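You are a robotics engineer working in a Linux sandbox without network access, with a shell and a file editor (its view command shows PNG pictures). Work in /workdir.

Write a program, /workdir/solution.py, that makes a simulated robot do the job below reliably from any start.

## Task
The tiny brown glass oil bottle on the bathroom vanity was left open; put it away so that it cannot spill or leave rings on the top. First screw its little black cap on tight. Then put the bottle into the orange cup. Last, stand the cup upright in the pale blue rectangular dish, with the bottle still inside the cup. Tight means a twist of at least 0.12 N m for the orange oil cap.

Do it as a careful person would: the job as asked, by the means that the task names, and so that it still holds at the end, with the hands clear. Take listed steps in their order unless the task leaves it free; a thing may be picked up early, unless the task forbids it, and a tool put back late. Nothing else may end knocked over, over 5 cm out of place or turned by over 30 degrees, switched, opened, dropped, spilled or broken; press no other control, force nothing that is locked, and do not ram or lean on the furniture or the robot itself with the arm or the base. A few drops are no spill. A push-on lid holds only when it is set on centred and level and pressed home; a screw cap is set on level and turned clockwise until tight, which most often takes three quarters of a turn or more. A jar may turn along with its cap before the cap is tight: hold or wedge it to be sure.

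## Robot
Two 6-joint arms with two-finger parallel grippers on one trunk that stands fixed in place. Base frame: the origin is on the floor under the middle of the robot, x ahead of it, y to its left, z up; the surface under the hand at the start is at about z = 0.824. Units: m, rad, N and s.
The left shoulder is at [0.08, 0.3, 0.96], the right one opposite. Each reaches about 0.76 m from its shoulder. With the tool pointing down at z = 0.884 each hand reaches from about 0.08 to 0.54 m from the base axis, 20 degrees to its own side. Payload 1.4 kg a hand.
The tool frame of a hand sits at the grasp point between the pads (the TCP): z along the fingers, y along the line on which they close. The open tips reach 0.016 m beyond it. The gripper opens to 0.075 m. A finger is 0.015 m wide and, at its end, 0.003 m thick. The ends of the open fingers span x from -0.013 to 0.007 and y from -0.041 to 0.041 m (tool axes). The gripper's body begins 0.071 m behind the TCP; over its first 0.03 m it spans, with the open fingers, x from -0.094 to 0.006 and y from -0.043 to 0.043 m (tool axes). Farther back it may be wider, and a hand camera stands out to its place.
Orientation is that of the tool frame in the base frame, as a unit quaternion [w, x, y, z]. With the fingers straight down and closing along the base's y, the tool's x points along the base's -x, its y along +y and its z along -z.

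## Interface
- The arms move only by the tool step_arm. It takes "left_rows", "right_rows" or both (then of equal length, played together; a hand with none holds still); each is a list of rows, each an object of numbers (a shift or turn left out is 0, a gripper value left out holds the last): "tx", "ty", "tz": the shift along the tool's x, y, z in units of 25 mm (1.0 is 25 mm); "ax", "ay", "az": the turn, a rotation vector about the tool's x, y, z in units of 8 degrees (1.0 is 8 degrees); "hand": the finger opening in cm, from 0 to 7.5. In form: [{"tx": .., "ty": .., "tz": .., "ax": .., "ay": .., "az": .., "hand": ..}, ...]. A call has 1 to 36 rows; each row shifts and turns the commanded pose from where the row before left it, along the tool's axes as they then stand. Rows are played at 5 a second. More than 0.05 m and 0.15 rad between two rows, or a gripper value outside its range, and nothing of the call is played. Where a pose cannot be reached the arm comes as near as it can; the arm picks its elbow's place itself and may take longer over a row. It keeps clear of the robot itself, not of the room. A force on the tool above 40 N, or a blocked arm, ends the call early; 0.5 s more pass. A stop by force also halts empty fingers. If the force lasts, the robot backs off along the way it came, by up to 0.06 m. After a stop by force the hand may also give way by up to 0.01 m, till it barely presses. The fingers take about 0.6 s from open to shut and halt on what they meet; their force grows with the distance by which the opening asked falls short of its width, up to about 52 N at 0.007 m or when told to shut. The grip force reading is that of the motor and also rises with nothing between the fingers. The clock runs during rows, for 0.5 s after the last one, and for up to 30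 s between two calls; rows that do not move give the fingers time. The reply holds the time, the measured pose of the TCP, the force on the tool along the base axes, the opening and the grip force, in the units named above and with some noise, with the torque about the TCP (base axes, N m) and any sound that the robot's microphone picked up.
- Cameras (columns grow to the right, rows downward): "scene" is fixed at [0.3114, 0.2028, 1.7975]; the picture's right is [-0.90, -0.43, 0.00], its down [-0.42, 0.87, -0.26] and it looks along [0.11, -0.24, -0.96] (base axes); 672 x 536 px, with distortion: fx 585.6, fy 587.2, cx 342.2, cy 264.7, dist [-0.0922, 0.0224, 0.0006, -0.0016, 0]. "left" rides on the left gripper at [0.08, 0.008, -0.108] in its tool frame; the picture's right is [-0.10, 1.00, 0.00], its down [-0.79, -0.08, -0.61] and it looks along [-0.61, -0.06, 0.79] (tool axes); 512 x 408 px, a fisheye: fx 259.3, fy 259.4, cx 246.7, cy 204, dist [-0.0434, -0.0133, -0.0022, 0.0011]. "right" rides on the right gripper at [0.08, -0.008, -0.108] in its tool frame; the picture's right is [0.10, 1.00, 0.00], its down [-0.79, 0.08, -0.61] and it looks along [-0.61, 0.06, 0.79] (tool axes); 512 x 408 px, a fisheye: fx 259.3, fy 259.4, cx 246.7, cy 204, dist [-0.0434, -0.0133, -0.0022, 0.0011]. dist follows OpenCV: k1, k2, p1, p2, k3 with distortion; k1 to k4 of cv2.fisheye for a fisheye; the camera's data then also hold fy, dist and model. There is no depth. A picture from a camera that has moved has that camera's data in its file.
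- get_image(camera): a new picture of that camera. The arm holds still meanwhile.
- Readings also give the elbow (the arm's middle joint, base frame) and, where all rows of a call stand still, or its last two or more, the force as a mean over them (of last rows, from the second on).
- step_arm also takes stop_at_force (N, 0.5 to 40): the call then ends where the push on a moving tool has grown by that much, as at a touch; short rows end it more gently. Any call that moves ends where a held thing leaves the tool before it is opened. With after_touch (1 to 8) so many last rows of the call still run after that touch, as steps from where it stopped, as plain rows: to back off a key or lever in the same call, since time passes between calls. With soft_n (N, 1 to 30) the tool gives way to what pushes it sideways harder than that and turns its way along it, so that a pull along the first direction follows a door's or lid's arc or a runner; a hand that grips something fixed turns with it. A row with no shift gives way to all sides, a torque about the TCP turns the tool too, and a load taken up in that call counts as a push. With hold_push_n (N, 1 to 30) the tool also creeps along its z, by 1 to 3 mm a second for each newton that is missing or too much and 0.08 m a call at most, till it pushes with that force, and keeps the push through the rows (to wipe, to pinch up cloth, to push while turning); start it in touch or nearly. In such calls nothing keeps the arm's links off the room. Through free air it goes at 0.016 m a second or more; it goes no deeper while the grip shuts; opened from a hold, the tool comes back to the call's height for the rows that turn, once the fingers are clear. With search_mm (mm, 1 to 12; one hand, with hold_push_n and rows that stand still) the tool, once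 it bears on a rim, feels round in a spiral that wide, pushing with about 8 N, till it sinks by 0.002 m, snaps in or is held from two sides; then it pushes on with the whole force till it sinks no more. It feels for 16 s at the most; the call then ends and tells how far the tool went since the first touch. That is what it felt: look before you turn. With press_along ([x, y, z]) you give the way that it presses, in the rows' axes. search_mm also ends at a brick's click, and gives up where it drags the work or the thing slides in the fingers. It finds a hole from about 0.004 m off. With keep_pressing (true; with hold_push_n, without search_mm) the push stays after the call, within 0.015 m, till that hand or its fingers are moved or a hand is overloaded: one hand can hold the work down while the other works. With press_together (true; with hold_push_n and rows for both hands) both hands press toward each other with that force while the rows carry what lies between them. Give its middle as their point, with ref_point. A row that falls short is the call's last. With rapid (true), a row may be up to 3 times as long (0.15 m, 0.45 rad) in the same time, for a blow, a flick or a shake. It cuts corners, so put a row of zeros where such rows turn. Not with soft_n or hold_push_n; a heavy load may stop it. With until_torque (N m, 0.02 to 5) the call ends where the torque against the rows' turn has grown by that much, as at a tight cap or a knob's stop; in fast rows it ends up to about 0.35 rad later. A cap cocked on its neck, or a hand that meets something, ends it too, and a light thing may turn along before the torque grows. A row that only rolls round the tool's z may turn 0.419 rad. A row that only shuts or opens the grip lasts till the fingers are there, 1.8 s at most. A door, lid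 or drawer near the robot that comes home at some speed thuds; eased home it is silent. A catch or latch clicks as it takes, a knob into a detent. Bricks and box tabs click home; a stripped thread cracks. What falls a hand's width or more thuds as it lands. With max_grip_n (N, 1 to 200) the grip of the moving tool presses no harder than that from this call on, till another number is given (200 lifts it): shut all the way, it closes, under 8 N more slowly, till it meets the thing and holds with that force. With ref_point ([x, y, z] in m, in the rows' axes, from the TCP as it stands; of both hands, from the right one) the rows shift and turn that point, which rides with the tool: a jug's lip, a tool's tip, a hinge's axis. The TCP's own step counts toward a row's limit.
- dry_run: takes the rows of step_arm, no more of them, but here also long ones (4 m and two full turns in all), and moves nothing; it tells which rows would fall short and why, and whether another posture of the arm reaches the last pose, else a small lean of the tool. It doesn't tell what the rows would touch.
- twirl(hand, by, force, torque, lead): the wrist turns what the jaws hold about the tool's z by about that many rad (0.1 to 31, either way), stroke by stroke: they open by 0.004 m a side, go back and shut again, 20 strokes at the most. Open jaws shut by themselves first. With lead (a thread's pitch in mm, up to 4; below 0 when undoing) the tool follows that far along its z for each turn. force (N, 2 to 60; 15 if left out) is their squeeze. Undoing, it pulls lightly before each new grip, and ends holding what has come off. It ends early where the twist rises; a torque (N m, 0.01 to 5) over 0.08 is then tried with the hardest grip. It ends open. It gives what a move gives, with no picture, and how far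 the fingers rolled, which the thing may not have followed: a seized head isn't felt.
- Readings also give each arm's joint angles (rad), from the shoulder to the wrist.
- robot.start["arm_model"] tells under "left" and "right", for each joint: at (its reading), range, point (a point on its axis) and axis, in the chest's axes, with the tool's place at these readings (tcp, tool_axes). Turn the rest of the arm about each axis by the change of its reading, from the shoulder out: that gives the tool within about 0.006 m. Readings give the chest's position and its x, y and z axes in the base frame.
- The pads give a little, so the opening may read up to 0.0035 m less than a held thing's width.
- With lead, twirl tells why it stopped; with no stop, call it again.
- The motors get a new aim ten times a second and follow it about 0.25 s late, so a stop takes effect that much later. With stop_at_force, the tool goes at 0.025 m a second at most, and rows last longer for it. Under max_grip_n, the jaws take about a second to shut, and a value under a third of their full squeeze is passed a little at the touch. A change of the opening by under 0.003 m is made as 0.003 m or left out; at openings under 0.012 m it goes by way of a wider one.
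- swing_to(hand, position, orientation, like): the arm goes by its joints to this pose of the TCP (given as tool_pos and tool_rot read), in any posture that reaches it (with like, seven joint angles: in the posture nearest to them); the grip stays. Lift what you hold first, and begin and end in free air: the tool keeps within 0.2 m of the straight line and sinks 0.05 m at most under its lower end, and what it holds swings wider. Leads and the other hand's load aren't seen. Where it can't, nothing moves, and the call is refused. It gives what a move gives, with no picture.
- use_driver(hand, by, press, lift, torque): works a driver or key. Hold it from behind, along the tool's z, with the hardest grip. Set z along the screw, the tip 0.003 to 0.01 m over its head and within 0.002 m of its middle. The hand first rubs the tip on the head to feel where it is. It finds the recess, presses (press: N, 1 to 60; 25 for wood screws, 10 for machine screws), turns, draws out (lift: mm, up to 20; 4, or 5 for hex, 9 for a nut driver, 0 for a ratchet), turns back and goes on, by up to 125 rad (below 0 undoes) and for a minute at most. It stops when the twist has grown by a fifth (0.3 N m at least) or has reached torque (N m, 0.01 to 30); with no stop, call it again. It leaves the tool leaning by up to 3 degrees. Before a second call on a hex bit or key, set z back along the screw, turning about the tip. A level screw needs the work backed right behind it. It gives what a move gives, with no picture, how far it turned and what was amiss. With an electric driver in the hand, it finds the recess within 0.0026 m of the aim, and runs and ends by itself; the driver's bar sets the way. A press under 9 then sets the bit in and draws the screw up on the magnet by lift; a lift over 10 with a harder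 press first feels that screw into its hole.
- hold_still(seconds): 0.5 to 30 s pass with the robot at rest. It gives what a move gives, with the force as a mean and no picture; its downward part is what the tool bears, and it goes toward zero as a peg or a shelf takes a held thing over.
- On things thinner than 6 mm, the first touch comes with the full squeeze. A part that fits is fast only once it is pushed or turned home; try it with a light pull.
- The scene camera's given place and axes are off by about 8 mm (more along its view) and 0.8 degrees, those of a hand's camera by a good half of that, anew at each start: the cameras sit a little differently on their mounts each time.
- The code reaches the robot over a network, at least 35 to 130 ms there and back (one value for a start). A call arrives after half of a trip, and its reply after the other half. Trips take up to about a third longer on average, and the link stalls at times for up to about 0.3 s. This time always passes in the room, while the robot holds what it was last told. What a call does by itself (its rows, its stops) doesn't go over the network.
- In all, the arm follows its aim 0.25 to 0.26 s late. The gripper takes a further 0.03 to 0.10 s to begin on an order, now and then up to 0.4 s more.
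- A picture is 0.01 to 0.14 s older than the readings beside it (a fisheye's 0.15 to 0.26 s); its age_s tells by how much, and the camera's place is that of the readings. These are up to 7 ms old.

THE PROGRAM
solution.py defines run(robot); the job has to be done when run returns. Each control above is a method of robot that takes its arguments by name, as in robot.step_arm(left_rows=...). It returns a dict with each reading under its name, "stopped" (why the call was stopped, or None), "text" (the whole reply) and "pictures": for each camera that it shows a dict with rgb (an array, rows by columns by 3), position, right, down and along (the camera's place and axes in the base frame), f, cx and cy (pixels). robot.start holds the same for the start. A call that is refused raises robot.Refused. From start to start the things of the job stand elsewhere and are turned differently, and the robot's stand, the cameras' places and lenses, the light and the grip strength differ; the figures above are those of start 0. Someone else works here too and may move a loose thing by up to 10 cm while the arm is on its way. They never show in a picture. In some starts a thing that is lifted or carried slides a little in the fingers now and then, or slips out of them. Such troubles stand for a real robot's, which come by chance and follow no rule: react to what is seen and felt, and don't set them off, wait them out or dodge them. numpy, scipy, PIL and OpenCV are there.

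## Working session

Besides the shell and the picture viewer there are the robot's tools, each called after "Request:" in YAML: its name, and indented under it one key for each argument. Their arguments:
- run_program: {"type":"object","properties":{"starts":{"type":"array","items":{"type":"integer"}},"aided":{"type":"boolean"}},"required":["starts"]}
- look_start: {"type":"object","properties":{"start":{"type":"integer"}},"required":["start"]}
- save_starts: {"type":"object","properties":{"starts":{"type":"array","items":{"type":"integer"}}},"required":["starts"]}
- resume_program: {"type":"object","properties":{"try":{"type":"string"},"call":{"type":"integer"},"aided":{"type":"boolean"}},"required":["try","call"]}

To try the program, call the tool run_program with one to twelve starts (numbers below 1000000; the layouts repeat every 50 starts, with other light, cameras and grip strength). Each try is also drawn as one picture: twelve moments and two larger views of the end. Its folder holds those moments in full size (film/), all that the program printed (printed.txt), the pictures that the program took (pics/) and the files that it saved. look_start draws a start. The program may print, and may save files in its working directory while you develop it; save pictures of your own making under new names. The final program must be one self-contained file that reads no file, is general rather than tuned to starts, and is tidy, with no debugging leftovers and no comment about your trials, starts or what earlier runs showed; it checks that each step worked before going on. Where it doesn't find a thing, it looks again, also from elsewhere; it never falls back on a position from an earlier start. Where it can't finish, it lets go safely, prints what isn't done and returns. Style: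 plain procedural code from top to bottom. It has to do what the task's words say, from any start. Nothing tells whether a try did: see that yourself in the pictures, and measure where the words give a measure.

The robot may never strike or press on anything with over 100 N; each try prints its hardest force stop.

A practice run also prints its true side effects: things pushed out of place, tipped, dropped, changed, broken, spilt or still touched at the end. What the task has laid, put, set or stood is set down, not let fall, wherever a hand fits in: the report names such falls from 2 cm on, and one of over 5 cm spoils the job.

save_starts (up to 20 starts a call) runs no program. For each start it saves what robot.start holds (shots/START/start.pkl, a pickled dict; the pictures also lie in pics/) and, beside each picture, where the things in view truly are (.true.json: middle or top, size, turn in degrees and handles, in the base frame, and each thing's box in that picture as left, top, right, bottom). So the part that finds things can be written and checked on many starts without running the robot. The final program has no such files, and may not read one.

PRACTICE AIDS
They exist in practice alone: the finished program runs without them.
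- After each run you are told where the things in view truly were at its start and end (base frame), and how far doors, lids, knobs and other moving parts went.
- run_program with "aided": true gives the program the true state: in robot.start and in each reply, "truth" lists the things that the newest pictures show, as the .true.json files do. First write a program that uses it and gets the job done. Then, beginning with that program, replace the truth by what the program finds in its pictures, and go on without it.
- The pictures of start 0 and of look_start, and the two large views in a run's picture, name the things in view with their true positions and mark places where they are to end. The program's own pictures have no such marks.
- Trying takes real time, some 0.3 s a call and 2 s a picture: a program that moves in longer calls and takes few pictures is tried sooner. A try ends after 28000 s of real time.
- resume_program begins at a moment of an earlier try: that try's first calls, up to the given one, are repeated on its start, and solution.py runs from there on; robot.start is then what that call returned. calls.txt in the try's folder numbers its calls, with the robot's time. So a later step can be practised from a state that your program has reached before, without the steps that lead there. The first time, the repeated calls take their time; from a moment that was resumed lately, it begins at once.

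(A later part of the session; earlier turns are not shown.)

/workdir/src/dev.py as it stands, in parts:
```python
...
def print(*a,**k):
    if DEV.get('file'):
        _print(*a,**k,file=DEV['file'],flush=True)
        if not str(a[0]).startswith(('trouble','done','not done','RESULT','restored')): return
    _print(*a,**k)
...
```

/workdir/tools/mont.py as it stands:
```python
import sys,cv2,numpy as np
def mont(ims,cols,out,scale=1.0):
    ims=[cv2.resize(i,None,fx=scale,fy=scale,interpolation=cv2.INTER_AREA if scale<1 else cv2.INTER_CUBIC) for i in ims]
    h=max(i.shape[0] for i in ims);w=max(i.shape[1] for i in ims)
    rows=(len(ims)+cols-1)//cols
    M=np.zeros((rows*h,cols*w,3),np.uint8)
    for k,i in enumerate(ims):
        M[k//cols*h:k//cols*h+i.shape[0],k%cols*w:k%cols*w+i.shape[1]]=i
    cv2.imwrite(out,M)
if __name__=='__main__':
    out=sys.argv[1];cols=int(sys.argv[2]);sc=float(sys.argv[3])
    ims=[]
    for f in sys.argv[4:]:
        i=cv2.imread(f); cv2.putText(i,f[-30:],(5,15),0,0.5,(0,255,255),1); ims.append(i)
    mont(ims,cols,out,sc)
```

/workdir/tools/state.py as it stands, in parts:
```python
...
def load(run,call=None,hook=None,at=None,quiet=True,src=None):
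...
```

```bash
cd /workdir; for s in 1 2 4 7 8 11 13 14; do echo "=== $s"; awk '/^> seat_cap/{f=1} f&&/ease/{a[++n]=$0} /^> twist_cap/&&f{for(i=1;i<=n;i++) if (a[i] ~ /ease -(1[5-9]|2)/ ) k=i; for(i=k;i<=n;i++) print a[i]; getline; print; getline; print; exit}' runs/021_start$s/dev.txt | cut -c1-160; done; echo; grep -E "twist (True|False)" runs/021_start{1,8}/dev.txt | cut -c1-200
```

```text
=== 1
   ease -18.4 rel [-4.3 -0.3 -4.2] ctr [-6.2 -0.6 34. ] TRUE [-9. -2. 35.] 15 0
   ease -0.0 rel [-0.3  0.6 -4.1] ctr [-2.2  0.3 34.1] TRUE [-6. -1. 35.] 15 0
   ease 0.1 rel [ 3.5  0.7 -7.3] ctr [ 1.7  0.3 30.9] TRUE [ 0.  0. 31.] 1 1
   ease 0.7 rel [ 0.7  0.4 -7.6] ctr [ 1.   0.1 30.8] TRUE [ 0. -1. 31.] 0 1
     twist False turned 14 cap y-105.0 t1 [0.373, -0.035, 0.89] bottle y175.0 t1 [0.374, -0.035, 0.859] [0.04] [-0.03]
> tighten_cap [] call 88 t=165
=== 2
   ease -16.4 rel [ 3.7  0.1 -2. ] ctr [ 6.2  0.4 36.2] TRUE [ 6.  1. 35.] 19 0
   ease -0.0 rel [-1.8  0.  -4.1] ctr [ 0.7  0.3 34. ] TRUE [ 2. -0. 33.] 18 0
   ease -3.4 rel [-1.  -0.1 -6.1] ctr [-0.7  0.2 32.4] TRUE [ 0.  0. 31.] 0 0
     twist False turned 22 cap y-102.0 t0 [0.482, 0.065, 0.89] bottle y-41.0 t0 [0.482, 0.065, 0.859] [0.07] [0.0]
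> tighten_cap [] call 86 t=172
=== 4
   ease -2.7 rel [-2.5  1.  -7. ] ctr [-2.8  1.5 31.5] TRUE [-1.  0. 31.] 1 0
     twist False turned 22 cap y-109.0 t0 [0.524, 0.067, 0.89] bottle y152.0 t0 [0.524, 0.067, 0.859] [0.08] [0.02]
> tighten_cap [] call 88 t=184
=== 7
   ease -19.2 rel [-5.1 -0.5 -2.7] ctr [-7.2 -0.7 35.5] TRUE [-8. -0. 35.] 16 0
   ease 0.3 rel [-2.4 -0.3 -2.7] ctr [-4.6 -0.5 35.5] TRUE [-7.  0. 36.] 16 0
   ease 0.0 rel [ 3.3  0.5 -6. ] ctr [ 1.1  0.2 32.2] TRUE [ 0.  0. 31.] 1 1
   ease 0.5 rel [ 0.4 -0.4 -5.9] ctr [ 0.4 -0.6 32.6] TRUE [ 0.  0. 31.] 0 0
     twist False turned 7 cap y-150.0 t0 [0.388, -0.026, 0.89] bottle y-140.0 t0 [0.388, -0.026, 0.859] [0.06] [-0.04]
> tighten_cap [] call 86 t=165
=== 8
   ease -18.0 rel [-4.2  0.4 -0.4] ctr [-6.2  0.6 37.8] TRUE [-6.  1. 36.] 16 0
   ease -0.1 rel [ 0.8 -0.4 -3.6] ctr [-1.2 -0.1 34.6] TRUE [ 0.  0. 32.] 5 0
   ease -0.3 rel [-1.6 -0.9 -3.4] ctr [-1.5 -0.6 35.1] TRUE [ 1.  0. 32.] 6 0
     twist False turned 22 cap y-131.0 t0 [0.426, 0.026, 0.89] bottle y-171.0 t0 [0.426, 0.025, 0.859] [0.01] [0.0]
> tighten_cap [] call 88 t=172
=== 11
   ease -2.8 rel [-1.8  1.1 -4.5] ctr [-1.7  1.6 34. ] TRUE [ 0.  0. 31.] 1 1
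     twist False turned 23 cap y-86.0 t1 [0.46, 0.081, 0.89] bottle y173.0 t1 [0.46, 0.081, 0.859] [0.09] [-0.03]
> tighten_cap [] call 72 t=158
=== 13
   ease -2.1 rel [ 0.6 -1.9 -6.1] ctr [ 1.  -1.4 32.4] TRUE [ 0.  0. 31.] 1 0
     twist False turned 14 cap y-128.0 t1 [0.434, 0.054, 0.891] bottle y102.0 t1 [0.435, 0.054, 0.859] [0.06] [0.0]
> tighten_cap [] call 67 t=132
=== 14
   ease -23.3 rel [ 4.2 -0.7 -0.7] ctr [ 4.3 -0.2 37.8] TRUE [ 6. -1. 37.] 1 0
   ease 23.3 rel [ 3.8 -1.5  6.4] ctr [ 3.9 -1.  44.9] TRUE [ 6. -2. 43.] 1 0
   ease -3.5 rel [ 5.  -0.2  9.5] ctr [ 7.3  0.2 47.7] TRUE [ 7.  1. 46.] 16 0
   ease -3.0 rel [ 5.5 -0.4  3.7] ctr [ 7.8  0.1 41.9] TRUE [ 8. -0. 40.] 16 0
   ease 1.1 rel [ 3.5 -0.9  0.6] ctr [ 5.8 -0.4 38.7] TRUE [ 7. -1. 36.] 16 0
   ease -13.7 rel [ 3.3  0.7 -0.7] ctr [ 5.7  1.1 37.5] TRUE [ 7.  1. 36.] 16 0
   ease -0.1 rel [ 0.9  0.1 -1. ] ctr [ 3.2  0.5 37.2] TRUE [ 5. -1. 36.] 16 0
   ease -0.0 rel [-5.4  0.9 -4.2] ctr [-3.1  1.3 34. ] TRUE [ 0.  0. 31.] 0 0
   ease -4.6 rel [-2.3  0.6 -6.1] ctr [-2.1  1.  32.4] TRUE [ 0.  0. 31.] 0 0
     twist False turned 7 cap y-136.0 t0 [0.457, -0.02, 0.89] bottle y162.0 t0 [0.456, -0.02, 0.859] [0.06] [0.02]
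> tighten_cap [] call 111 t=206

runs/021_start1/dev.txt:     twist False turned 14 cap y-105.0 t1 [0.373, -0.035, 0.89] bottle y175.0 t1 [0.374, -0.035, 0.859] [0.04] [-0.03]
runs/021_start1/dev.txt:     twist False turned 74 cap y-165.0 t1 [0.373, -0.035, 0.89] bottle y175.0 t1 [0.374, -0.035, 0.859] [0.07] [-0.02]
runs/021_start1/dev.txt:     twist False turned 134 cap y136.0 t1 [0.373, -0.035, 0.889] bottle y175.0 t1 [0.374, -0.035, 0.859] [0.1] [0.0]
runs/021_start1/dev.txt:     twist False turned 193 cap y76.0 t1 [0.373, -0.035, 0.889] bottle y175.0 t1 [0.374, -0.035, 0.859] [0.02] [-0.04]
runs/021_start1/dev.txt:     twist False turned 253 cap y17.0 t1 [0.373, -0.035, 0.888] bottle y175.0 t1 [0.374, -0.035, 0.859] [0.04] [-0.04]
runs/021_start1/dev.txt:     twist False turned 312 cap y-42.0 t1 [0.373, -0.035, 0.888] bottle y175.0 t1 [0.374, -0.035, 0.859] [0.14] [0.03]
runs/021_start1/dev.txt:     twist True turned 349 cap y-79.0 t1 [0.373, -0.036, 0.887] bottle y175.0 t1 [0.373, -0.036, 0.859] [0.03] [0.0]
runs/021_start1/dev.txt:     twist True turned 366 cap y-89.0 t1 [0.373, -0.038, 0.887] bottle y175.0 t1 [0.373, -0.038, 0.859] [-0.06] [0.03]
runs/021_start1/dev.txt:     twist True turned 385 cap y-90.0 t1 [0.372, -0.04, 0.887] bottle y174.0 t1 [0.372, -0.04, 0.859] [0.03] [-0.05]
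runs/021_start8/dev.txt:     twist False turned 22 cap y-131.0 t0 [0.426, 0.026, 0.89] bottle y-171.0 t0 [0.426, 0.025, 0.859] [0.01] [0.0]
runs/021_start8/dev.txt:     twist False turned 82 cap y169.0 t0 [0.426, 0.025, 0.89] bottle y-171.0 t0 [0.426, 0.025, 0.859] [0.09] [0.04]
runs/021_start8/dev.txt:     twist False turned 142 cap y110.0 t0 [0.426, 0.025, 0.889] bottle y-171.0 t0 [0.426, 0.025, 0.859] [0.05] [-0.01]
runs/021_start8/dev.txt:     twist False turned 201 cap y51.0 t1 [0.426, 0.025, 0.889] bottle y-171.0 t1 [0.426, 0.025, 0.859] [0.05] [-0.06]
runs/021_start8/dev.txt:     twist False turned 260 cap y-8.0 t1 [0.426, 0.025, 0.888] bottle y-171.0 t1 [0.426, 0.025, 0.859] [0.08] [-0.04]
runs/021_start8/dev.txt:     twist False turned 320 cap y-67.0 t0 [0.426, 0.025, 0.888] bottle y-171.0 t0 [0.426, 0.025, 0.859] [0.11] [0.01]
runs/021_start8/dev.txt:     twist True turned 377 cap y-123.0 t0 [0.426, 0.024, 0.887] bottle y-171.0 t0 [0.426, 0.024, 0.859] [-0.05] [-0.02]
runs/021_start8/dev.txt:     twist True turned 388 cap y-131.0 t0 [0.426, 0.022, 0.887] bottle y-171.0 t0 [0.426, 0.022, 0.859] [-0.03] [-0.01]
runs/021_start8/dev.txt:     twist True turned 389 cap y-132.0 t0 [0.426, 0.021, 0.887] bottle y-172.0 t0 [0.426, 0.021, 0.859] [0.04] [-0.07]
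```

```bash
cd /workdir; cat > tools/jumps.py <<'E'
import pickle,sys,glob,numpy as np
TN={'orange oil cap':'cap','orange oil bottle':'bottle','orange cup':'cup','soap dish':'dish'}
for d in sys.argv[1:]:
    try: log=pickle.load(open(d+'/log.pkl','rb'))
    except Exception as e: print(d,e); continue
    last={}; out=[]
    for i,(n,k,r) in enumerate(log):
        if 'left_tool_pos' in r: now=r
        for t in r.get('truth',[]) or []:
            if t['name'] not in TN: continue
            nm=TN[t['name']]; c=np.array(t['centre'])
            if nm in last and np.linalg.norm(c-last[nm])>.006:
                dist=min(np.linalg.norm(np.array(now[h+'_tool_pos'])-c) for h in('left','right'))
                if dist>.075: out.append(f"{nm}@{i} t{now['time']:.0f} {((c-last[nm])*1e3).round()} d{dist:.2f}")
            last[nm]=c
    print(d,len(log),'; '.join(out[:6]))
E
python3 tools/jumps.py runs/021* runs/017* runs/016*; grep -h trouble runs/021*/dev.txt | sort | uniq -c; for s in 1 2 4 5 7 8 11 13 14; do grep -E "twist True" runs/021_start$s/dev.txt | awk '{printf "%s %s | ", $4,$6}'; echo; done
```

```text
runs/021_start1 203 
runs/021_start10 112 
runs/021_start11 197 cap@195 t425 [  52. -182.   -1.] d0.29
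runs/021_start13 186 
runs/021_start14 262 
runs/021_start2 209 bottle@207 t470 [-149. -239.    5.] d0.28; cap@207 t470 [ -49. -138.    5.] d0.27
runs/021_start4 227 cap@225 t493 [ -84. -139.    4.] d0.30
runs/021_start5 333 cap@331 t797 [  54. -203.    5.] d0.29
runs/021_start6 197 
runs/021_start7 202 
runs/021_start8 204 cap@202 t423 [ -17. -139.    4.] d0.26
runs/021_start9 310 bottle@135 t361 [ 13016.  -1122. -60842.] d62.32
runs/017_start0 352 
runs/017_start1 366 
runs/017_start2 182 
runs/017_start3 221 
runs/017_start4 178 
runs/017_start5 106 
runs/016_start12 186 
      1 trouble while letting go: the left hand was stopped on its way (stopped in row 8 (left hand): the held thing left the tool; the commanded pose is now the measured one)
     10 trouble: something has been moved
      1 trouble: the bottle cannot be held where it stands
      9 trouble: the bottle is not to be seen standing on the top
      2 trouble: the cap does not go over the neck
      2 trouble: the cup is not to be seen standing on the top
      2 trouble: the right hand was stopped on its way (stopped in row 5 (right hand): the force on the tool passed its limit at 40 N (the readings are from after the stop); the commanded pose is now the measured one)
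      1 trouble: the right hand was stopped on its way (stopped in row 6 (right hand): the arm was blocked (forearm on something outside); the commanded pose is now the measured one)
      4 trouble: the right hand was stopped on its way (stopped in row 7 (right hand): the arm was blocked (forearm on something outside); the commanded pose is now the measured one)
      1 trouble: the right hand was stopped on its way (stopped in row 7 (right hand): the arm was blocked; the commanded pose is now the measured one)
349 y-79.0 | 366 y-89.0 | 385 y-90.0 | 
353 y-72.0 | 412 y-81.0 | 470 y-81.0 | 
348 y-75.0 | 359 y-85.0 | 360 y-85.0 | 
355 y-85.0 | 368 y-94.0 | 371 y-95.0 | 
351 y-132.0 | 363 y-141.0 | 371 y-142.0 | 
377 y-123.0 | 388 y-131.0 | 389 y-132.0 | 
353 y-54.0 | 363 y-63.0 | 364 y-63.0 | 
352 y-105.0 | 364 y-115.0 | 372 y-116.0 | 
356 y-123.0 | 368 y-133.0 | 375 y-134.0 | 
```

```bash
cd /workdir; head -60 runs/021_start6/dev.txt | cut -c1-200; cat runs/021_start6/calls.txt | sed -n 1,45p | cut -c1-120
```

```text
> survey [] call 0 t=0
> locate ['cup', 'bottle'] call 4 t=5
 pic1 scene  |    0.0s
   search scene cup [582.2  171.13 829.  ] 1.0
   search scene bottle [483.08   3.12 829.  ] 0.83
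   search scene cap [824.94 302.67 829.  ] 0.53
 pic2 left fingers:0.93/1.00 cup:0.79/1.00 bottle:0.00/1.00! |  bottle[147.3 -21.2   0.5]t0/0 cup[ 2.8 12.8 -0.5]t0/0 4.8s
   search left bottle [497.12  -2.78 829.  ] 0.81
   search left cap [643.91 222.38 829.  ] 0.98
 pic3 left fingers:0.98/1.00 cup:0.96/1.00 bottle:0.83/0.98 | cap[11.5  4.1 -0. ]t0/0 bottle[10.4  4.2  0.5]t0/0 cup[10.3  3.5 -0.5]t0/0 0.2s
 pic4 left fingers:0.93/1.00 cup:0.93/1.00 bottle:0.72/1.00 cap:1.00/1.00 | cap[12.7  4.5  0. ]t0/0 bottle[12.5  4.2  0.4]t0/0 cup[11.7  4.2 -0.5]t0/0 0.2s
 pic5 right fingers:1.00/0.92 cup:0.90/0.70 bottle:0.68/0.80 | cap[10.3 -4.4  0. ]t0/0 bottle[ 6.5 -2.1  0.4]t0/0 cup[ 8.4 -3.6 -0.5]t0/0 1.6s
 pic6 right fingers:0.97/0.70 cup:1.00/0.68 bottle:0.92/1.00 | cap[ 9.9 -5.3  0. ]t0/0 bottle[ 6.2 -2.9  0.4]t0/0 cup[ 8.  -4.4 -0.5]t0/0 0.1s
 pic7 right fingers:0.98/1.00 cup:0.94/1.00 bottle:0.93/1.00 | cap[10.2 -4.2  0. ]t0/0 bottle[ 7.1 -2.7  0.4]t0/0 cup[ 8.4 -3.5 -0.4]t0/0 0.1s
> put_cap_on [] call 20 t=36
> locate ['cup', 'bottle', 'cap'] call 20 t=36
 pic8 scene cup:0.97/0.90 bottle:0.80/1.00 | cap[10.5 -4.6  0. ]t0/0 bottle[ 7.1 -2.8  0.4]t0/0 cup[ 8.6 -3.8 -0.4]t0/0 0.2s
 pic9 left fingers:0.99/0.94 cup:0.39/1.00! bottle:0.06/0.42! |  bottle[ 7.1 -2.8  0.4]t0/0 cup[ 8.6 -3.9 -0.4]t0/0 0.2s
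   search left cup [577.03 159.34 829.  ] 0.39
   search left bottle [468.57  11.71 829.  ] 0.51
   search left cap [616.91 207.47 829.  ] 0.85
> move_cup_aside [] call 24 t=44
> shift_thing ['cup', [0.545, 0.11, 0.829], (45, 50, 55, 60, 40, 65, 30)] call 24 t=44
> grasp ['left', 'cup', -0.264, 0.785] call 24 t=44
 pic10 left fingers:0.96/1.00 cup:0.69/1.00 bottle:0.92/1.00 cap:0.21/1.00! | cap[-23.3   2.2  -0. ]t0/0 bottle[ 7.1 -2.7  0.4]t0/0 cup[ 8.6 -3.4 -0.4]t0/0 0.3s
   search left cap [650.64 200.63 829.  ] 0.99
trouble: something has been moved
> let_go ['left'] call 27 t=48
> let_go ['right'] call 30 t=55
> let_go ['left'] call 30 t=55
> let_go ['right'] call 30 t=55
> put_cap_on [] call 30 t=55
> locate ['cup', 'bottle', 'cap'] call 30 t=55
 pic11 scene cup:0.97/0.88 bottle:0.80/1.00 cap:0.33/0.29! | cap[10.8 -4.5 -0. ]t0/0 bottle[ 7.1 -2.7  0.4]t0/0 cup[ 8.7 -3.5 -0.4]t0/0 0.3s
   search scene cap [657.85 204.63 829.  ] 0.57
 pic12 left fingers:1.00/0.88 cup:0.14/0.93! bottle:0.00/0.37! |  bottle[ 7.1 -2.7  0.4]t0/0 cup[ 8.7 -3.5 -0.4]t0/0 0.2s
   search left cup [557.53 168.51 829.  ] 0.34
   search left bottle [461.95  24.68 829.  ] 0.48
   search left cap [601.51 212.25 829.  ] 0.61
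> move_cup_aside [] call 34 t=63
> shift_thing ['cup', [0.545, 0.11, 0.829], (45, 50, 55, 60, 40, 65, 30)] call 34 t=63
> grasp ['left', 'cup', -0.262, 0.785] call 34 t=63
 pic13 left fingers:0.98/1.00 cup:0.70/1.00 bottle:0.91/1.00 cap:0.00/1.00! | cap[-36.6   6.3  -0.1]t0/0 bottle[ 6.8 -2.3  0.4]t0/0 cup[ 8.3 -2.6 -0.4]t0/0 0.3s
   search left cap [652.1 202.  829. ] 0.97
trouble: something has been moved
> let_go ['left'] call 37 t=68
> let_go ['right'] call 40 t=74
> let_go ['left'] call 40 t=74
> let_go ['right'] call 40 t=74
> put_cap_on [] call 40 t=74
> locate ['cup', 'bottle', 'cap'] call 40 t=74
 pic14 scene cup:0.97/0.88 bottle:0.79/1.00 cap:0.50/0.29! | cap[10.7 -3.6 -0. ]t0/0 bottle[ 6.9 -2.3  0.4]t0/0 cup[ 8.4 -2.7 -0.4]t0/0 0.3s
   search scene cap [657.85 204.63 829.  ] 0.57
 pic15 left fingers:1.00/0.91 cup:0.40/1.00! bottle:0.01/0.38! |  bottle[ 6.9 -2.3  0.4]t0/0 cup[ 8.4 -2.7 -0.4]t0/0 0.2s
   search left cup [578.49 160.7  829.  ] 0.46
   search left bottle [471.3    8.79 829.  ] 0.52
   search left cap [622.57 207.27 829.  ] 0.81
> move_cup_aside [] call 44 t=82
> shift_thing ['cup', [0.56, 0.124, 0.829], (45, 50, 55, 60, 40, 65, 30)] call 44 t=82
> grasp ['left', 'cup', -0.262, 0.785] call 44 t=82
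1 0.1 s get_image
2 2.6 s step_arm
3 5.4 s step_arm
4 5.6 s get_image
5 5.9 s get_image
6 9.5 s step_arm
7 9.6 s get_image
8 17.9 s step_arm
9 18.0 s get_image
10 20.5 s step_arm
11 20.6 s get_image
12 23.3 s step_arm
13 26.8 s step_arm
14 27.0 s get_image
15 30.3 s step_arm
16 30.4 s get_image
17 32.4 s step_arm
18 32.5 s get_image
19 36.0 s step_arm
20 36.1 s get_image
21 36.6 s get_image
22 40.0 s step_arm
23 40.1 s get_image
24 43.8 s step_arm
25 45.6 s step_arm
26 48.3 s step_arm
27 48.5 s get_image
28 50.4 s step_arm
29 52.5 s step_arm
30 55.2 s step_arm
31 55.3 s get_image
32 59.0 s step_arm
33 59.2 s get_image
34 62.8 s step_arm
35 64.7 s step_arm
36 67.5 s step_arm
37 67.7 s get_image
38 69.6 s step_arm
39 71.7 s step_arm
40 74.4 s step_arm
41 74.5 s get_image
42 78.1 s step_arm
43 78.3 s get_image
44 81.9 s step_arm
45 83.8 s step_arm
```

```bash
cd /workdir; python3 - <<'E'
import pickle,numpy as np
np.set_printoptions(precision=3,suppress=True,linewidth=200)
log=pickle.load(open('runs/021_start6/log.pkl','rb'))
for i in (6,7,8,9,10,11,22,23,24,32,33,42,43):
    n,k,r=log[i]
    if n=='step_arm':
        rows=k.get('left_rows') or k.get('right_rows')
        print(i,n,len(rows),{a:round(b,2) for a,b in rows[-1].items()},r['time'],np.array(r['left_tool_pos']),np.array(r['left_joint angles']))
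    else:
        p=r['pictures'][k['camera']]; print(i,n,k,p['age_s'],np.array(p['position']),list(r.keys()))
E
```

```text
6 step_arm 9 {'tx': -0.73, 'ty': -0.31, 'tz': 0.47, 'ax': 0.03, 'ay': -0.07, 'az': 0.06} 9.5 [0.498 0.174 0.965] [0.278 0.475 0.    1.314 0.911 1.573 0.016]
7 get_image {'camera': 'left'} 0.232 [0.387 0.213 1.028] ['stopped', 'text', 'taken', 'truth', 'pictures']
8 step_arm 7 {'tx': -0.25, 'ty': -0.86, 'tz': 0.19, 'ax': 0.21, 'ay': 0.15, 'az': 0.44} 17.9 [0.449 0.024 0.955] [ 0.604  0.735  0.     0.913  1.185  1.504 -0.108]
9 get_image {'camera': 'left'} 0.26 [0.375 0.104 1.033] ['stopped', 'text', 'taken', 'truth', 'pictures']
10 step_arm 8 {'tx': 0.25, 'ty': 0.9, 'tz': -0.03, 'ax': -0.1, 'ay': -0.47, 'az': -0.25} 20.5 [0.494 0.201 0.907] [ 0.14   0.241  0.     2.021  0.108  1.304 -0.145]
11 get_image {'camera': 'left'} 0.25 [0.378 0.266 0.923] ['stopped', 'text', 'taken', 'truth', 'pictures']
22 step_arm 11 {'tx': -0.84, 'ty': -0.2, 'tz': 0.39, 'ax': -0.01, 'ay': -0.07, 'az': -0.03} 40.0 [0.566 0.22  0.965] [0.152 0.93  0.    0.527 1.323 1.588 0.119]
23 get_image {'camera': 'left'} 0.231 [0.455 0.234 1.035] ['stopped', 'text', 'taken', 'truth', 'pictures']
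24 step_arm 11 {'tx': 0.87, 'ty': 0.2, 'tz': -0.33, 'ax': 0.01, 'ay': 0.07, 'az': 0.02} 43.8 [0.322 0.291 0.983] [ 0.024 -0.129  0.     1.925  1.066  1.548 -0.031]
32 step_arm 11 {'tx': -0.83, 'ty': -0.22, 'tz': 0.4, 'ax': -0.01, 'ay': -0.06, 'az': -0.02} 59.0 [0.568 0.221 0.955] [0.15  0.979 0.    0.469 1.354 1.587 0.112]
33 get_image {'camera': 'left'} 0.254 [0.458 0.235 1.027] ['stopped', 'text', 'taken', 'truth', 'pictures']
42 step_arm 11 {'tx': -0.83, 'ty': -0.22, 'tz': 0.41, 'ax': -0.01, 'ay': -0.06, 'az': -0.02} 78.1 [0.566 0.22  0.951] [0.152 0.953 0.    0.538 1.316 1.59  0.112]
43 get_image {'camera': 'left'} 0.246 [0.457 0.235 1.028] ['stopped', 'text', 'taken', 'truth', 'pictures']
```

```bash
cd /workdir; python3 tools/mont.py view/m.png 2 0.62 runs/021_start6/o002.jpg runs/021_start6/o009.jpg runs/021_start6/o012.jpg runs/021_start6/o015.jpg
```

```text
(no output)
```

View /workdir/view/m.png

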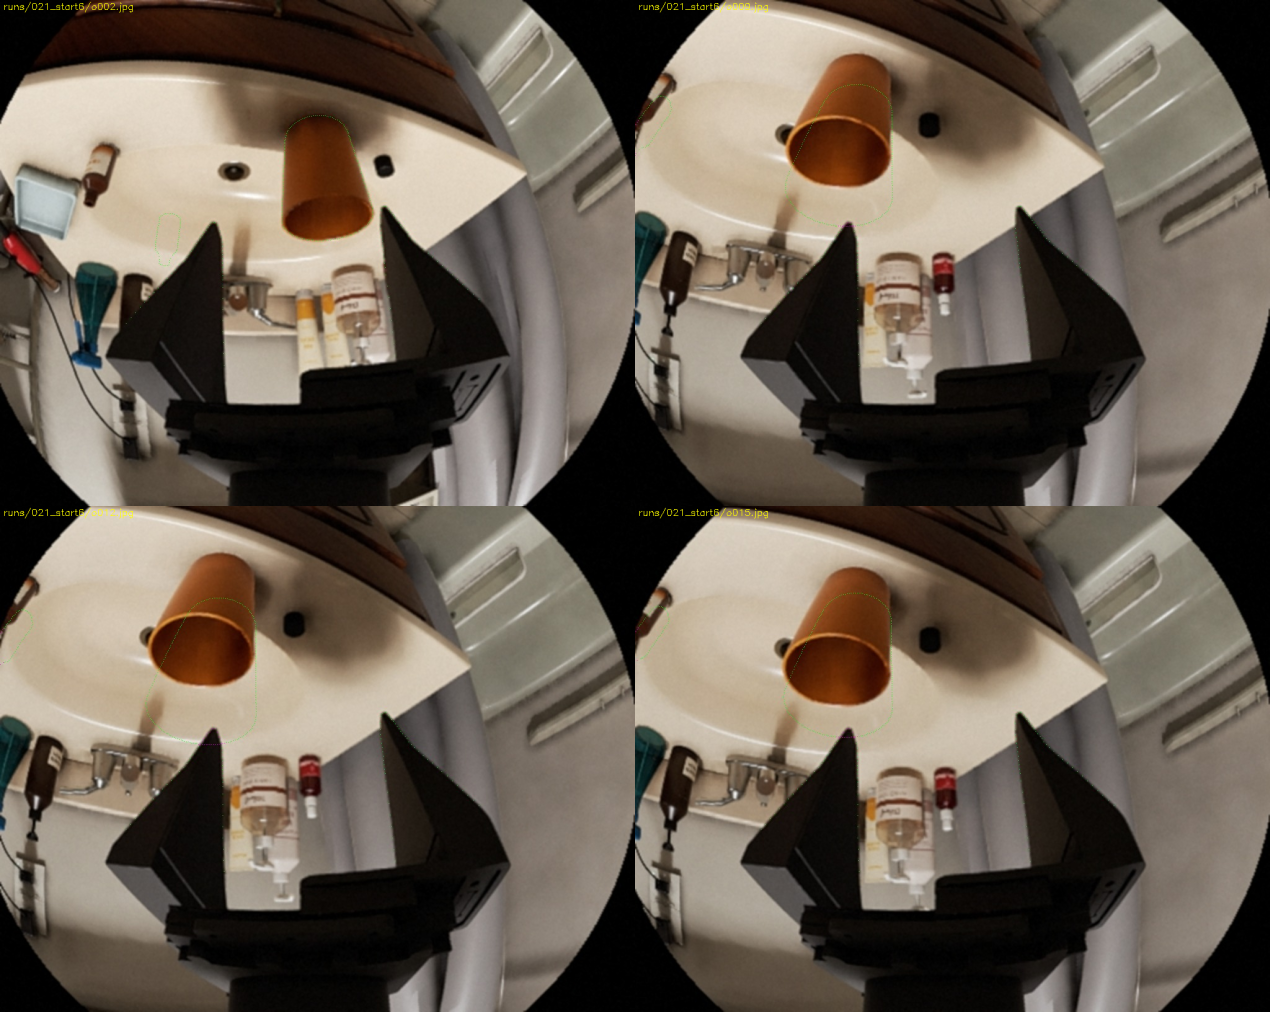

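```bash
cd /workdir; cat > tools/slides.py <<'E'
import pickle,sys,numpy as np
from scipy.spatial.transform import Rotation as Ro
TN={'orange oil cap':'cap','orange oil bottle':'bottle','orange cup':'cup'}
for d in sys.argv[1:]:
    log=pickle.load(open(d+'/log.pkl','rb')); out=[]; cur={}
    for i,(n,k,r) in enumerate(log):
        if 'left_tool_pos' in r: now=r
        T={TN[t['name']]:t for t in r.get('truth',[]) or [] if t['name'] in TN}
        for h in('left','right'):
            w=now[h+'_width']; f=now[h+'_finger_force']
            nm='cup' if w>.05 else 'bottle' if w>.022 else 'cap'
            if f>6 and nm in T and T[nm]['centre'][2]>{'cup':.875,'bottle':.862,'cap':.84}[nm]:
                q=now[h+'_tool_rot']; R=Ro.from_quat(q[1:]+q[:1]).as_matrix()
                v=(np.array(T[nm]['centre'])-now[h+'_tool_pos'])@R*1e3
                cur.setdefault((h,nm),[]).append((i,v,T[nm]['tilt']))
            elif f<=6:
                for key in [key for key in cur if key[0]==h]:
                    L=cur.pop(key)
                    if len(L)>3:
                        V=np.array([l[1] for l in L]); j=np.argmax(np.linalg.norm(np.diff(V,axis=0),axis=1))
                        out.append(f"{key[1]}@{L[j+1][0]} {(V[j+1]-V[j]).round().astype(int).tolist()} t{max(l[2] for l in L)}")
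    print(d[5:],'; '.join(out))
E
python3 tools/slides.py runs/021* runs/017* runs/016*; grep -n -B14 -A8 "cannot be held" runs/021_start14/dev.txt | cut -c1-190
```

```text
021_start1 bottle@40 [0, -2, -1] t1; cap@74 [-4, -1, 3] t15; cap@149 [0, 2, -3] t7; cup@191 [-3, 1, 0] t2
021_start10 
021_start11 cap@47 [3, 2, -4] t16; cap@149 [-1, -3, -1] t3; cup@185 [3, 2, -1] t3
021_start13 cap@66 [-1, -3, 0] t15; cap@136 [-1, 2, 0] t2; cup@174 [-3, 0, -1] t4
021_start14 bottle@38 [-1, 1, 0] t6; cap@109 [1, 0, -2] t16; cap@212 [-1, -2, 0] t2; cup@250 [0, 5, -2] t3
021_start2 cap@80 [-1, -1, 1] t19; cap@157 [-1, -2, 0] t2; cup@202 [1, 2, 0] t2
021_start4 bottle@35 [1, -2, -1] t4; cap@73 [0, 4, -7] t16; cap@173 [-1, -3, 1] t4; cup@215 [2, 4, -1] t4
021_start5 cap@118 [2, 2, -3] t20; cap@206 [1, 0, -2] t17; cap@279 [-1, 0, -1] t2; cup@321 [4, 2, 2] t3
021_start6 
021_start7 bottle@38 [-1, -1, -1] t2; cap@71 [1, -6, -4] t16; cap@151 [-2, -1, -1] t1; cup@190 [-2, 1, -2] t3
021_start8 cap@74 [-4, 3, 12] t16; cap@150 [1, 1, -3] t6; cup@192 [1, 0, 4] t4
021_start9 bottle@132 [1, 2, -1] t8
017_start0 bottle@36 [1, 2, 1] t6; cap@162 [10, 5, 5] t2; cap@205 [3, -8, -7] t2; cap@300 [2, -1, 3] t3; cup@340 [-4, 7, 2] t3
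017_start1 cap@73 [-4, -2, 3] t5; cap@217 [-4, -2, 3] t1; cap@299 [-1, 1, 2] t3
017_start2 cap@134 [-1, 2, 1] t11
017_start3 cap@71 [3, -1, -8] t12; cap@176 [1, -1, 2] t3; cup@209 [-2, 2, -1] t1
017_start4 cap@73 [-1, 4, -5] t5
017_start5 bottle@36 [0, 2, 1] t3
016_start12 cap@46 [4, -3, -2] t1; cap@139 [0, 2, -1] t6; cup@174 [-1, 1, -2] t4
20- pic10 scene cup:0.87/1.00 cap:1.00/1.00 | cap[  2.8 -12.3  -0. ]t0/0 bottle[-0.6 -9.4  0.3]t0/0 cup[  1.1 -10.4  -0.3]t0/0 0.2s
21- pic11 right fingers:0.93/0.58 cup:0.99/0.72 bottle:0.85/1.00 | cap[  2.9 -12.2  -0. ]t0/0 bottle[-0.5 -9.3  0.3]t0/0 cup[  1.2 -10.3  -0.3]t0/0 0.1s
22- pic12 right fingers:0.97/0.68 cup:1.00/0.40 bottle:0.83/1.00 | cap[  2.8 -12.4  -0. ]t0/0 bottle[-0.7 -9.5  0.3]t0/0 cup[  1.  -10.4  -0.3]t0/0 0.1s
23-    right p [470.32 -73.11 859.61] lag [-0.02  0.14 -0.07  0.02  0.   -0.12] F [-1.1, -0.4, 0.9] T [0.05, -0.04, 0.0] w 0.0271 31.7
24-  T  53.0 cap[679, 170, 837]y-45t0 bottle[473, -61, 859]y163t0 cup[526, 54, 872]y54t0
25-> carry ['right', [0.446, -0.041, 0.829], 0.012] call 33 t=53
26- pic13 right fingers:0.81/0.57 cup:0.97/0.37 bottle:0.79/0.49 | cap[  2.8 -12.4  -0. ]t0/0 bottle[-0.4 -9.7 -0.2]t0/2 cup[  1.  -10.5  -0.3]t0/0 0.2s
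27- pic14 right fingers:0.88/0.58 bottle:0.84/0.38 | cap[  2.8 -12.4  -0. ]t0/0 bottle[ 2.3 -6.1 -0.5]t3/2 cup[  1.  -10.4  -0.3]t0/0 0.1s
28-> lower ['right', [0.446, -0.041, 0.829]] call 37 t=56
29-    right p [443.28 -42.98 861.54] lag [-2.33 -2.56 -2.96 -0.32  0.69  0.01] F [1.2, 0.6, -0.4] T [0.01, 0.04, 0.01] w 0.0271 31.6
30-  T  66.9 cap[679, 170, 837]y-45t0 bottle[446, -33, 860]y167t5 cup[526, 54, 872]y54t0
31-> release ['right'] call 41 t=67
32-  T  71.0 cap[679, 170, 837]y-45t0 bottle[444, -35, 858]y167t0 cup[526, 54, 872]y54t0
33- pic15 right fingers:0.97/0.84 cup:0.97/0.71 bottle:0.84/1.00 | cap[  3.7 -10.5  -0. ]t0/0 bottle[ 0.7 -7.2  0.5]t0/0 cup[ 2.  -9.  -0.2]t0/0 0.1s
34:trouble: the bottle cannot be held where it stands
35-> let_go ['left'] call 45 t=74
36-> let_go ['right'] call 45 t=74
37-> let_go ['left'] call 45 t=74
38-> let_go ['right'] call 45 t=74
39-> put_cap_on [] call 45 t=74
40-> locate ['cup', 'bottle', 'cap'] call 45 t=74
41- pic16 scene cup:0.86/1.00 bottle:0.83/1.00 cap:1.00/1.00 | cap[  3.8 -10.5  -0. ]t0/0 bottle[ 0.8 -7.2  0.5]t0/0 cup[ 2.1 -9.  -0.2]t0/0 0.2s
42-> hold_bottle [0.873] call 46 t=74
```

```bash
cd /workdir; cp -r src src_bak4; cat tools/ed.py; cat tools/plan0.py | head -40; cat tools/off.py | head -40; python3 - <<'E'
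import json
t=json.load(open(sorted(__import__('glob').glob('/workdir/shots/3/**/*scene*.true.json',recursive=True))[0]))
for x in (t if isinstance(t,list) else t['things'] if 'things' in t else t): print({k:v for k,v in x.items() if k!='box'})
E
```

```text
def sub(f,a,b,n=1):
    f='/workdir/src/'+f; s=open(f).read(); assert s.count(a)==n,(f,a,s.count(a)); open(f,'w').write(s.replace(a,b))
import pickle,sys,json,time
exec(''.join(open('/workdir/src/'+f).read() for f in ('a_base.py','b_see.py','c_move.py','d_look.py','e_job.py','f_cap.py','g_run.py')))
np.set_printoptions(precision=1,suppress=True,linewidth=220)
TN={'orange oil cap':'cap','orange oil bottle':'bottle','orange cup':'cup','soap dish':'dish'}
class Fake:
    def __init__(s,k):
        s.start=pickle.load(open(f'/workdir/shots/{k}/start.pkl','rb')); s.truth={}
        for c in('scene','left','right'):
            for t in json.load(open(f'/workdir/shots/{k}/pics/000_{c}.true.json'))['things']:
                if t['name'] in TN: s.truth[TN[t['name']]]=t
    def get_image(s,camera): return s.start
def setup(k):
    r=Fake(k); begin(r); S['loose']={'cup','bottle','cap'}
    v=take_view('scene'); find_vanity(v)
    for n in('cup','bottle','cap'):
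        if n in r.truth: stand_at(n,r.truth[n]['centre'],.001)
    d=r.truth['dish']; S['dish']=(np.array([*d['centre'][:2],TOP]),turn(UP*d['yaw']*DEG))
    return r
def park_fake():
    for h in HANDS:
        p=parked(h); S['read'][h]=p; S['stance'][h]=posture(h,solve_joints(h,p),np.zeros(6))
def vf(p): return (apply(inverse(S['vanity']),p)[:2]*1e3).round()
import pickle,sys,json,time
exec(''.join(open('/workdir/src/'+f).read() for f in ('a_base.py','b_see.py','c_move.py')))
np.set_printoptions(precision=1,suppress=True,linewidth=200)
sys.path.insert(0,'/workdir/tools'); from mont import mont
TN={'orange oil cap':'cap','orange oil bottle':'bottle','orange cup':'cup','soap dish':'dish'}
class Fake:
    def __init__(s,k):
        s.start=pickle.load(open(f'/workdir/shots/{k}/start.pkl','rb')); s.truth={}
        for c in('scene','left','right'):
            for t in json.load(open(f'/workdir/shots/{k}/pics/000_{c}.true.json'))['things']:
                if t['name'] in TN: s.truth[TN[t['name']]]=t
    def get_image(s,camera): return s.start
{'name': 'orange oil bottle', 'centre': [0.501, 0.004, 0.858], 'size': [0.028, 0.028, 0.059], 'yaw': -57.0, 'tilt': 0, 'foot_top_z': [0.829, 0.888]}
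{'name': 'orange cup', 'centre': [0.573, 0.093, 0.872], 'size': [0.068, 0.066, 0.085], 'yaw': 149.0, 'tilt': 0, 'foot_top_z': [0.829, 0.914]}
{'name': 'soap dish', 'centre': [0.492, -0.191, 0.839], 'size': [0.13, 0.09, 0.02], 'yaw': 132.0, 'tilt': 0, 'foot_top_z': [0.829, 0.849]}
{'name': 'curling iron switch', 'centre': [0.5, -0.347, 0.866], 'handles': [[0.5, -0.347, 0.868]], 'moves': 'slides', 'axis': [0.71, -0.71, 0.0], 'now': 0.0, 'shut_open': [0.0, 0.012]}
{'name': 'coil hair tie', 'centre': [0.436, -0.429, 0.974], 'size': [0.055, 0.049, 0.011], 'yaw': 35.0, 'tilt': 0, 'foot_top_z': [0.969, 0.979]}
{'name': 'hair dryer cord', 'centre': [0.467, -0.437, 0.927], 'corners': [[0.743, -0.32, 1.136], [0.177, -0.55, 0.967], [0.188, -0.581, 0.987], [0.752, -0.334, 1.142]], 'top_z': 1.142}
{'name': 'fuchsia lipstick', 'centre': [0.414, -0.484, 0.995], 'size': [0.021, 0.021, 0.05], 'yaw': -45.0, 'tilt': 0, 'foot_top_z': [0.97, 1.02]}
{'name': 'fuchsia lipstick cap', 'centre': [0.414, -0.484, 1.02], 'size': [0.021, 0.021, 0.044], 'yaw': -45.0, 'tilt': 0, 'foot_top_z': [0.998, 1.042]}
{'name': 'curling iron', 'centre': [0.543, -0.391, 0.843], 'size': [0.303, 0.037, 0.037], 'yaw': -45.0, 'tilt': 0, 'foot_top_z': [0.824, 0.861]}
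{'name': 'glass ring dish', 'centre': [0.488, -0.481, 0.985], 'size': [0.084, 0.082, 0.029], 'yaw': -45.0, 'tilt': 0, 'foot_top_z': [0.97, 0.999]}
{'name': 'coil hair tie', 'centre': [0.429, -0.53, 0.974], 'size': [0.055, 0.049, 0.011], 'yaw': -5.0, 'tilt': 0, 'foot_top_z': [0.969, 0.979]}
{'name': 'curling iron clamp', 'centre': [0.577, -0.424, 0.861], 'handles': [[0.54, -0.388, 0.878]], 'moves': 'turns', 'axis': [-0.71, -0.71, 0.0], 'pivot': [0.56, -0.407, 0.857], 'now': -0.0, 'shut_open': [0.0, 20.0]}
{'name': 'curling iron cord', 'centre': [0.56, -0.341, 0.719], 'corners': [[0.75, -0.329, 1.064], [0.403, -0.242, 0.779], [0.403, -0.243, 0.767], [0.638, -0.425, 0.692]], 'top_z': 1.066}
{'name': 'orange oil cap', 'centre': [0.679, 0.17, 0.837], 'size': [0.019, 0.019, 0.016], 'yaw': -45.0, 'tilt': 0, 'foot_top_z': [0.829, 0.845]}
{'name': 'toilet flush lever', 'centre': [0.474, -0.518, 0.728], 'handles': [[0.453, -0.484, 0.725]], 'moves': 'turns', 'axis': [-0.71, -0.71, 0.0], 'pivot': [0.484, -0.552, 0.73], 'now': -0.0, 'shut_open': [0.0, 32.0]}
{'name': 'black claw clip', 'centre': [0.479, -0.57, 0.989], 'size': [0.072, 0.018, 0.038], 'yaw': -30.0, 'tilt': 0, 'foot_top_z': [0.97, 1.008]}
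```

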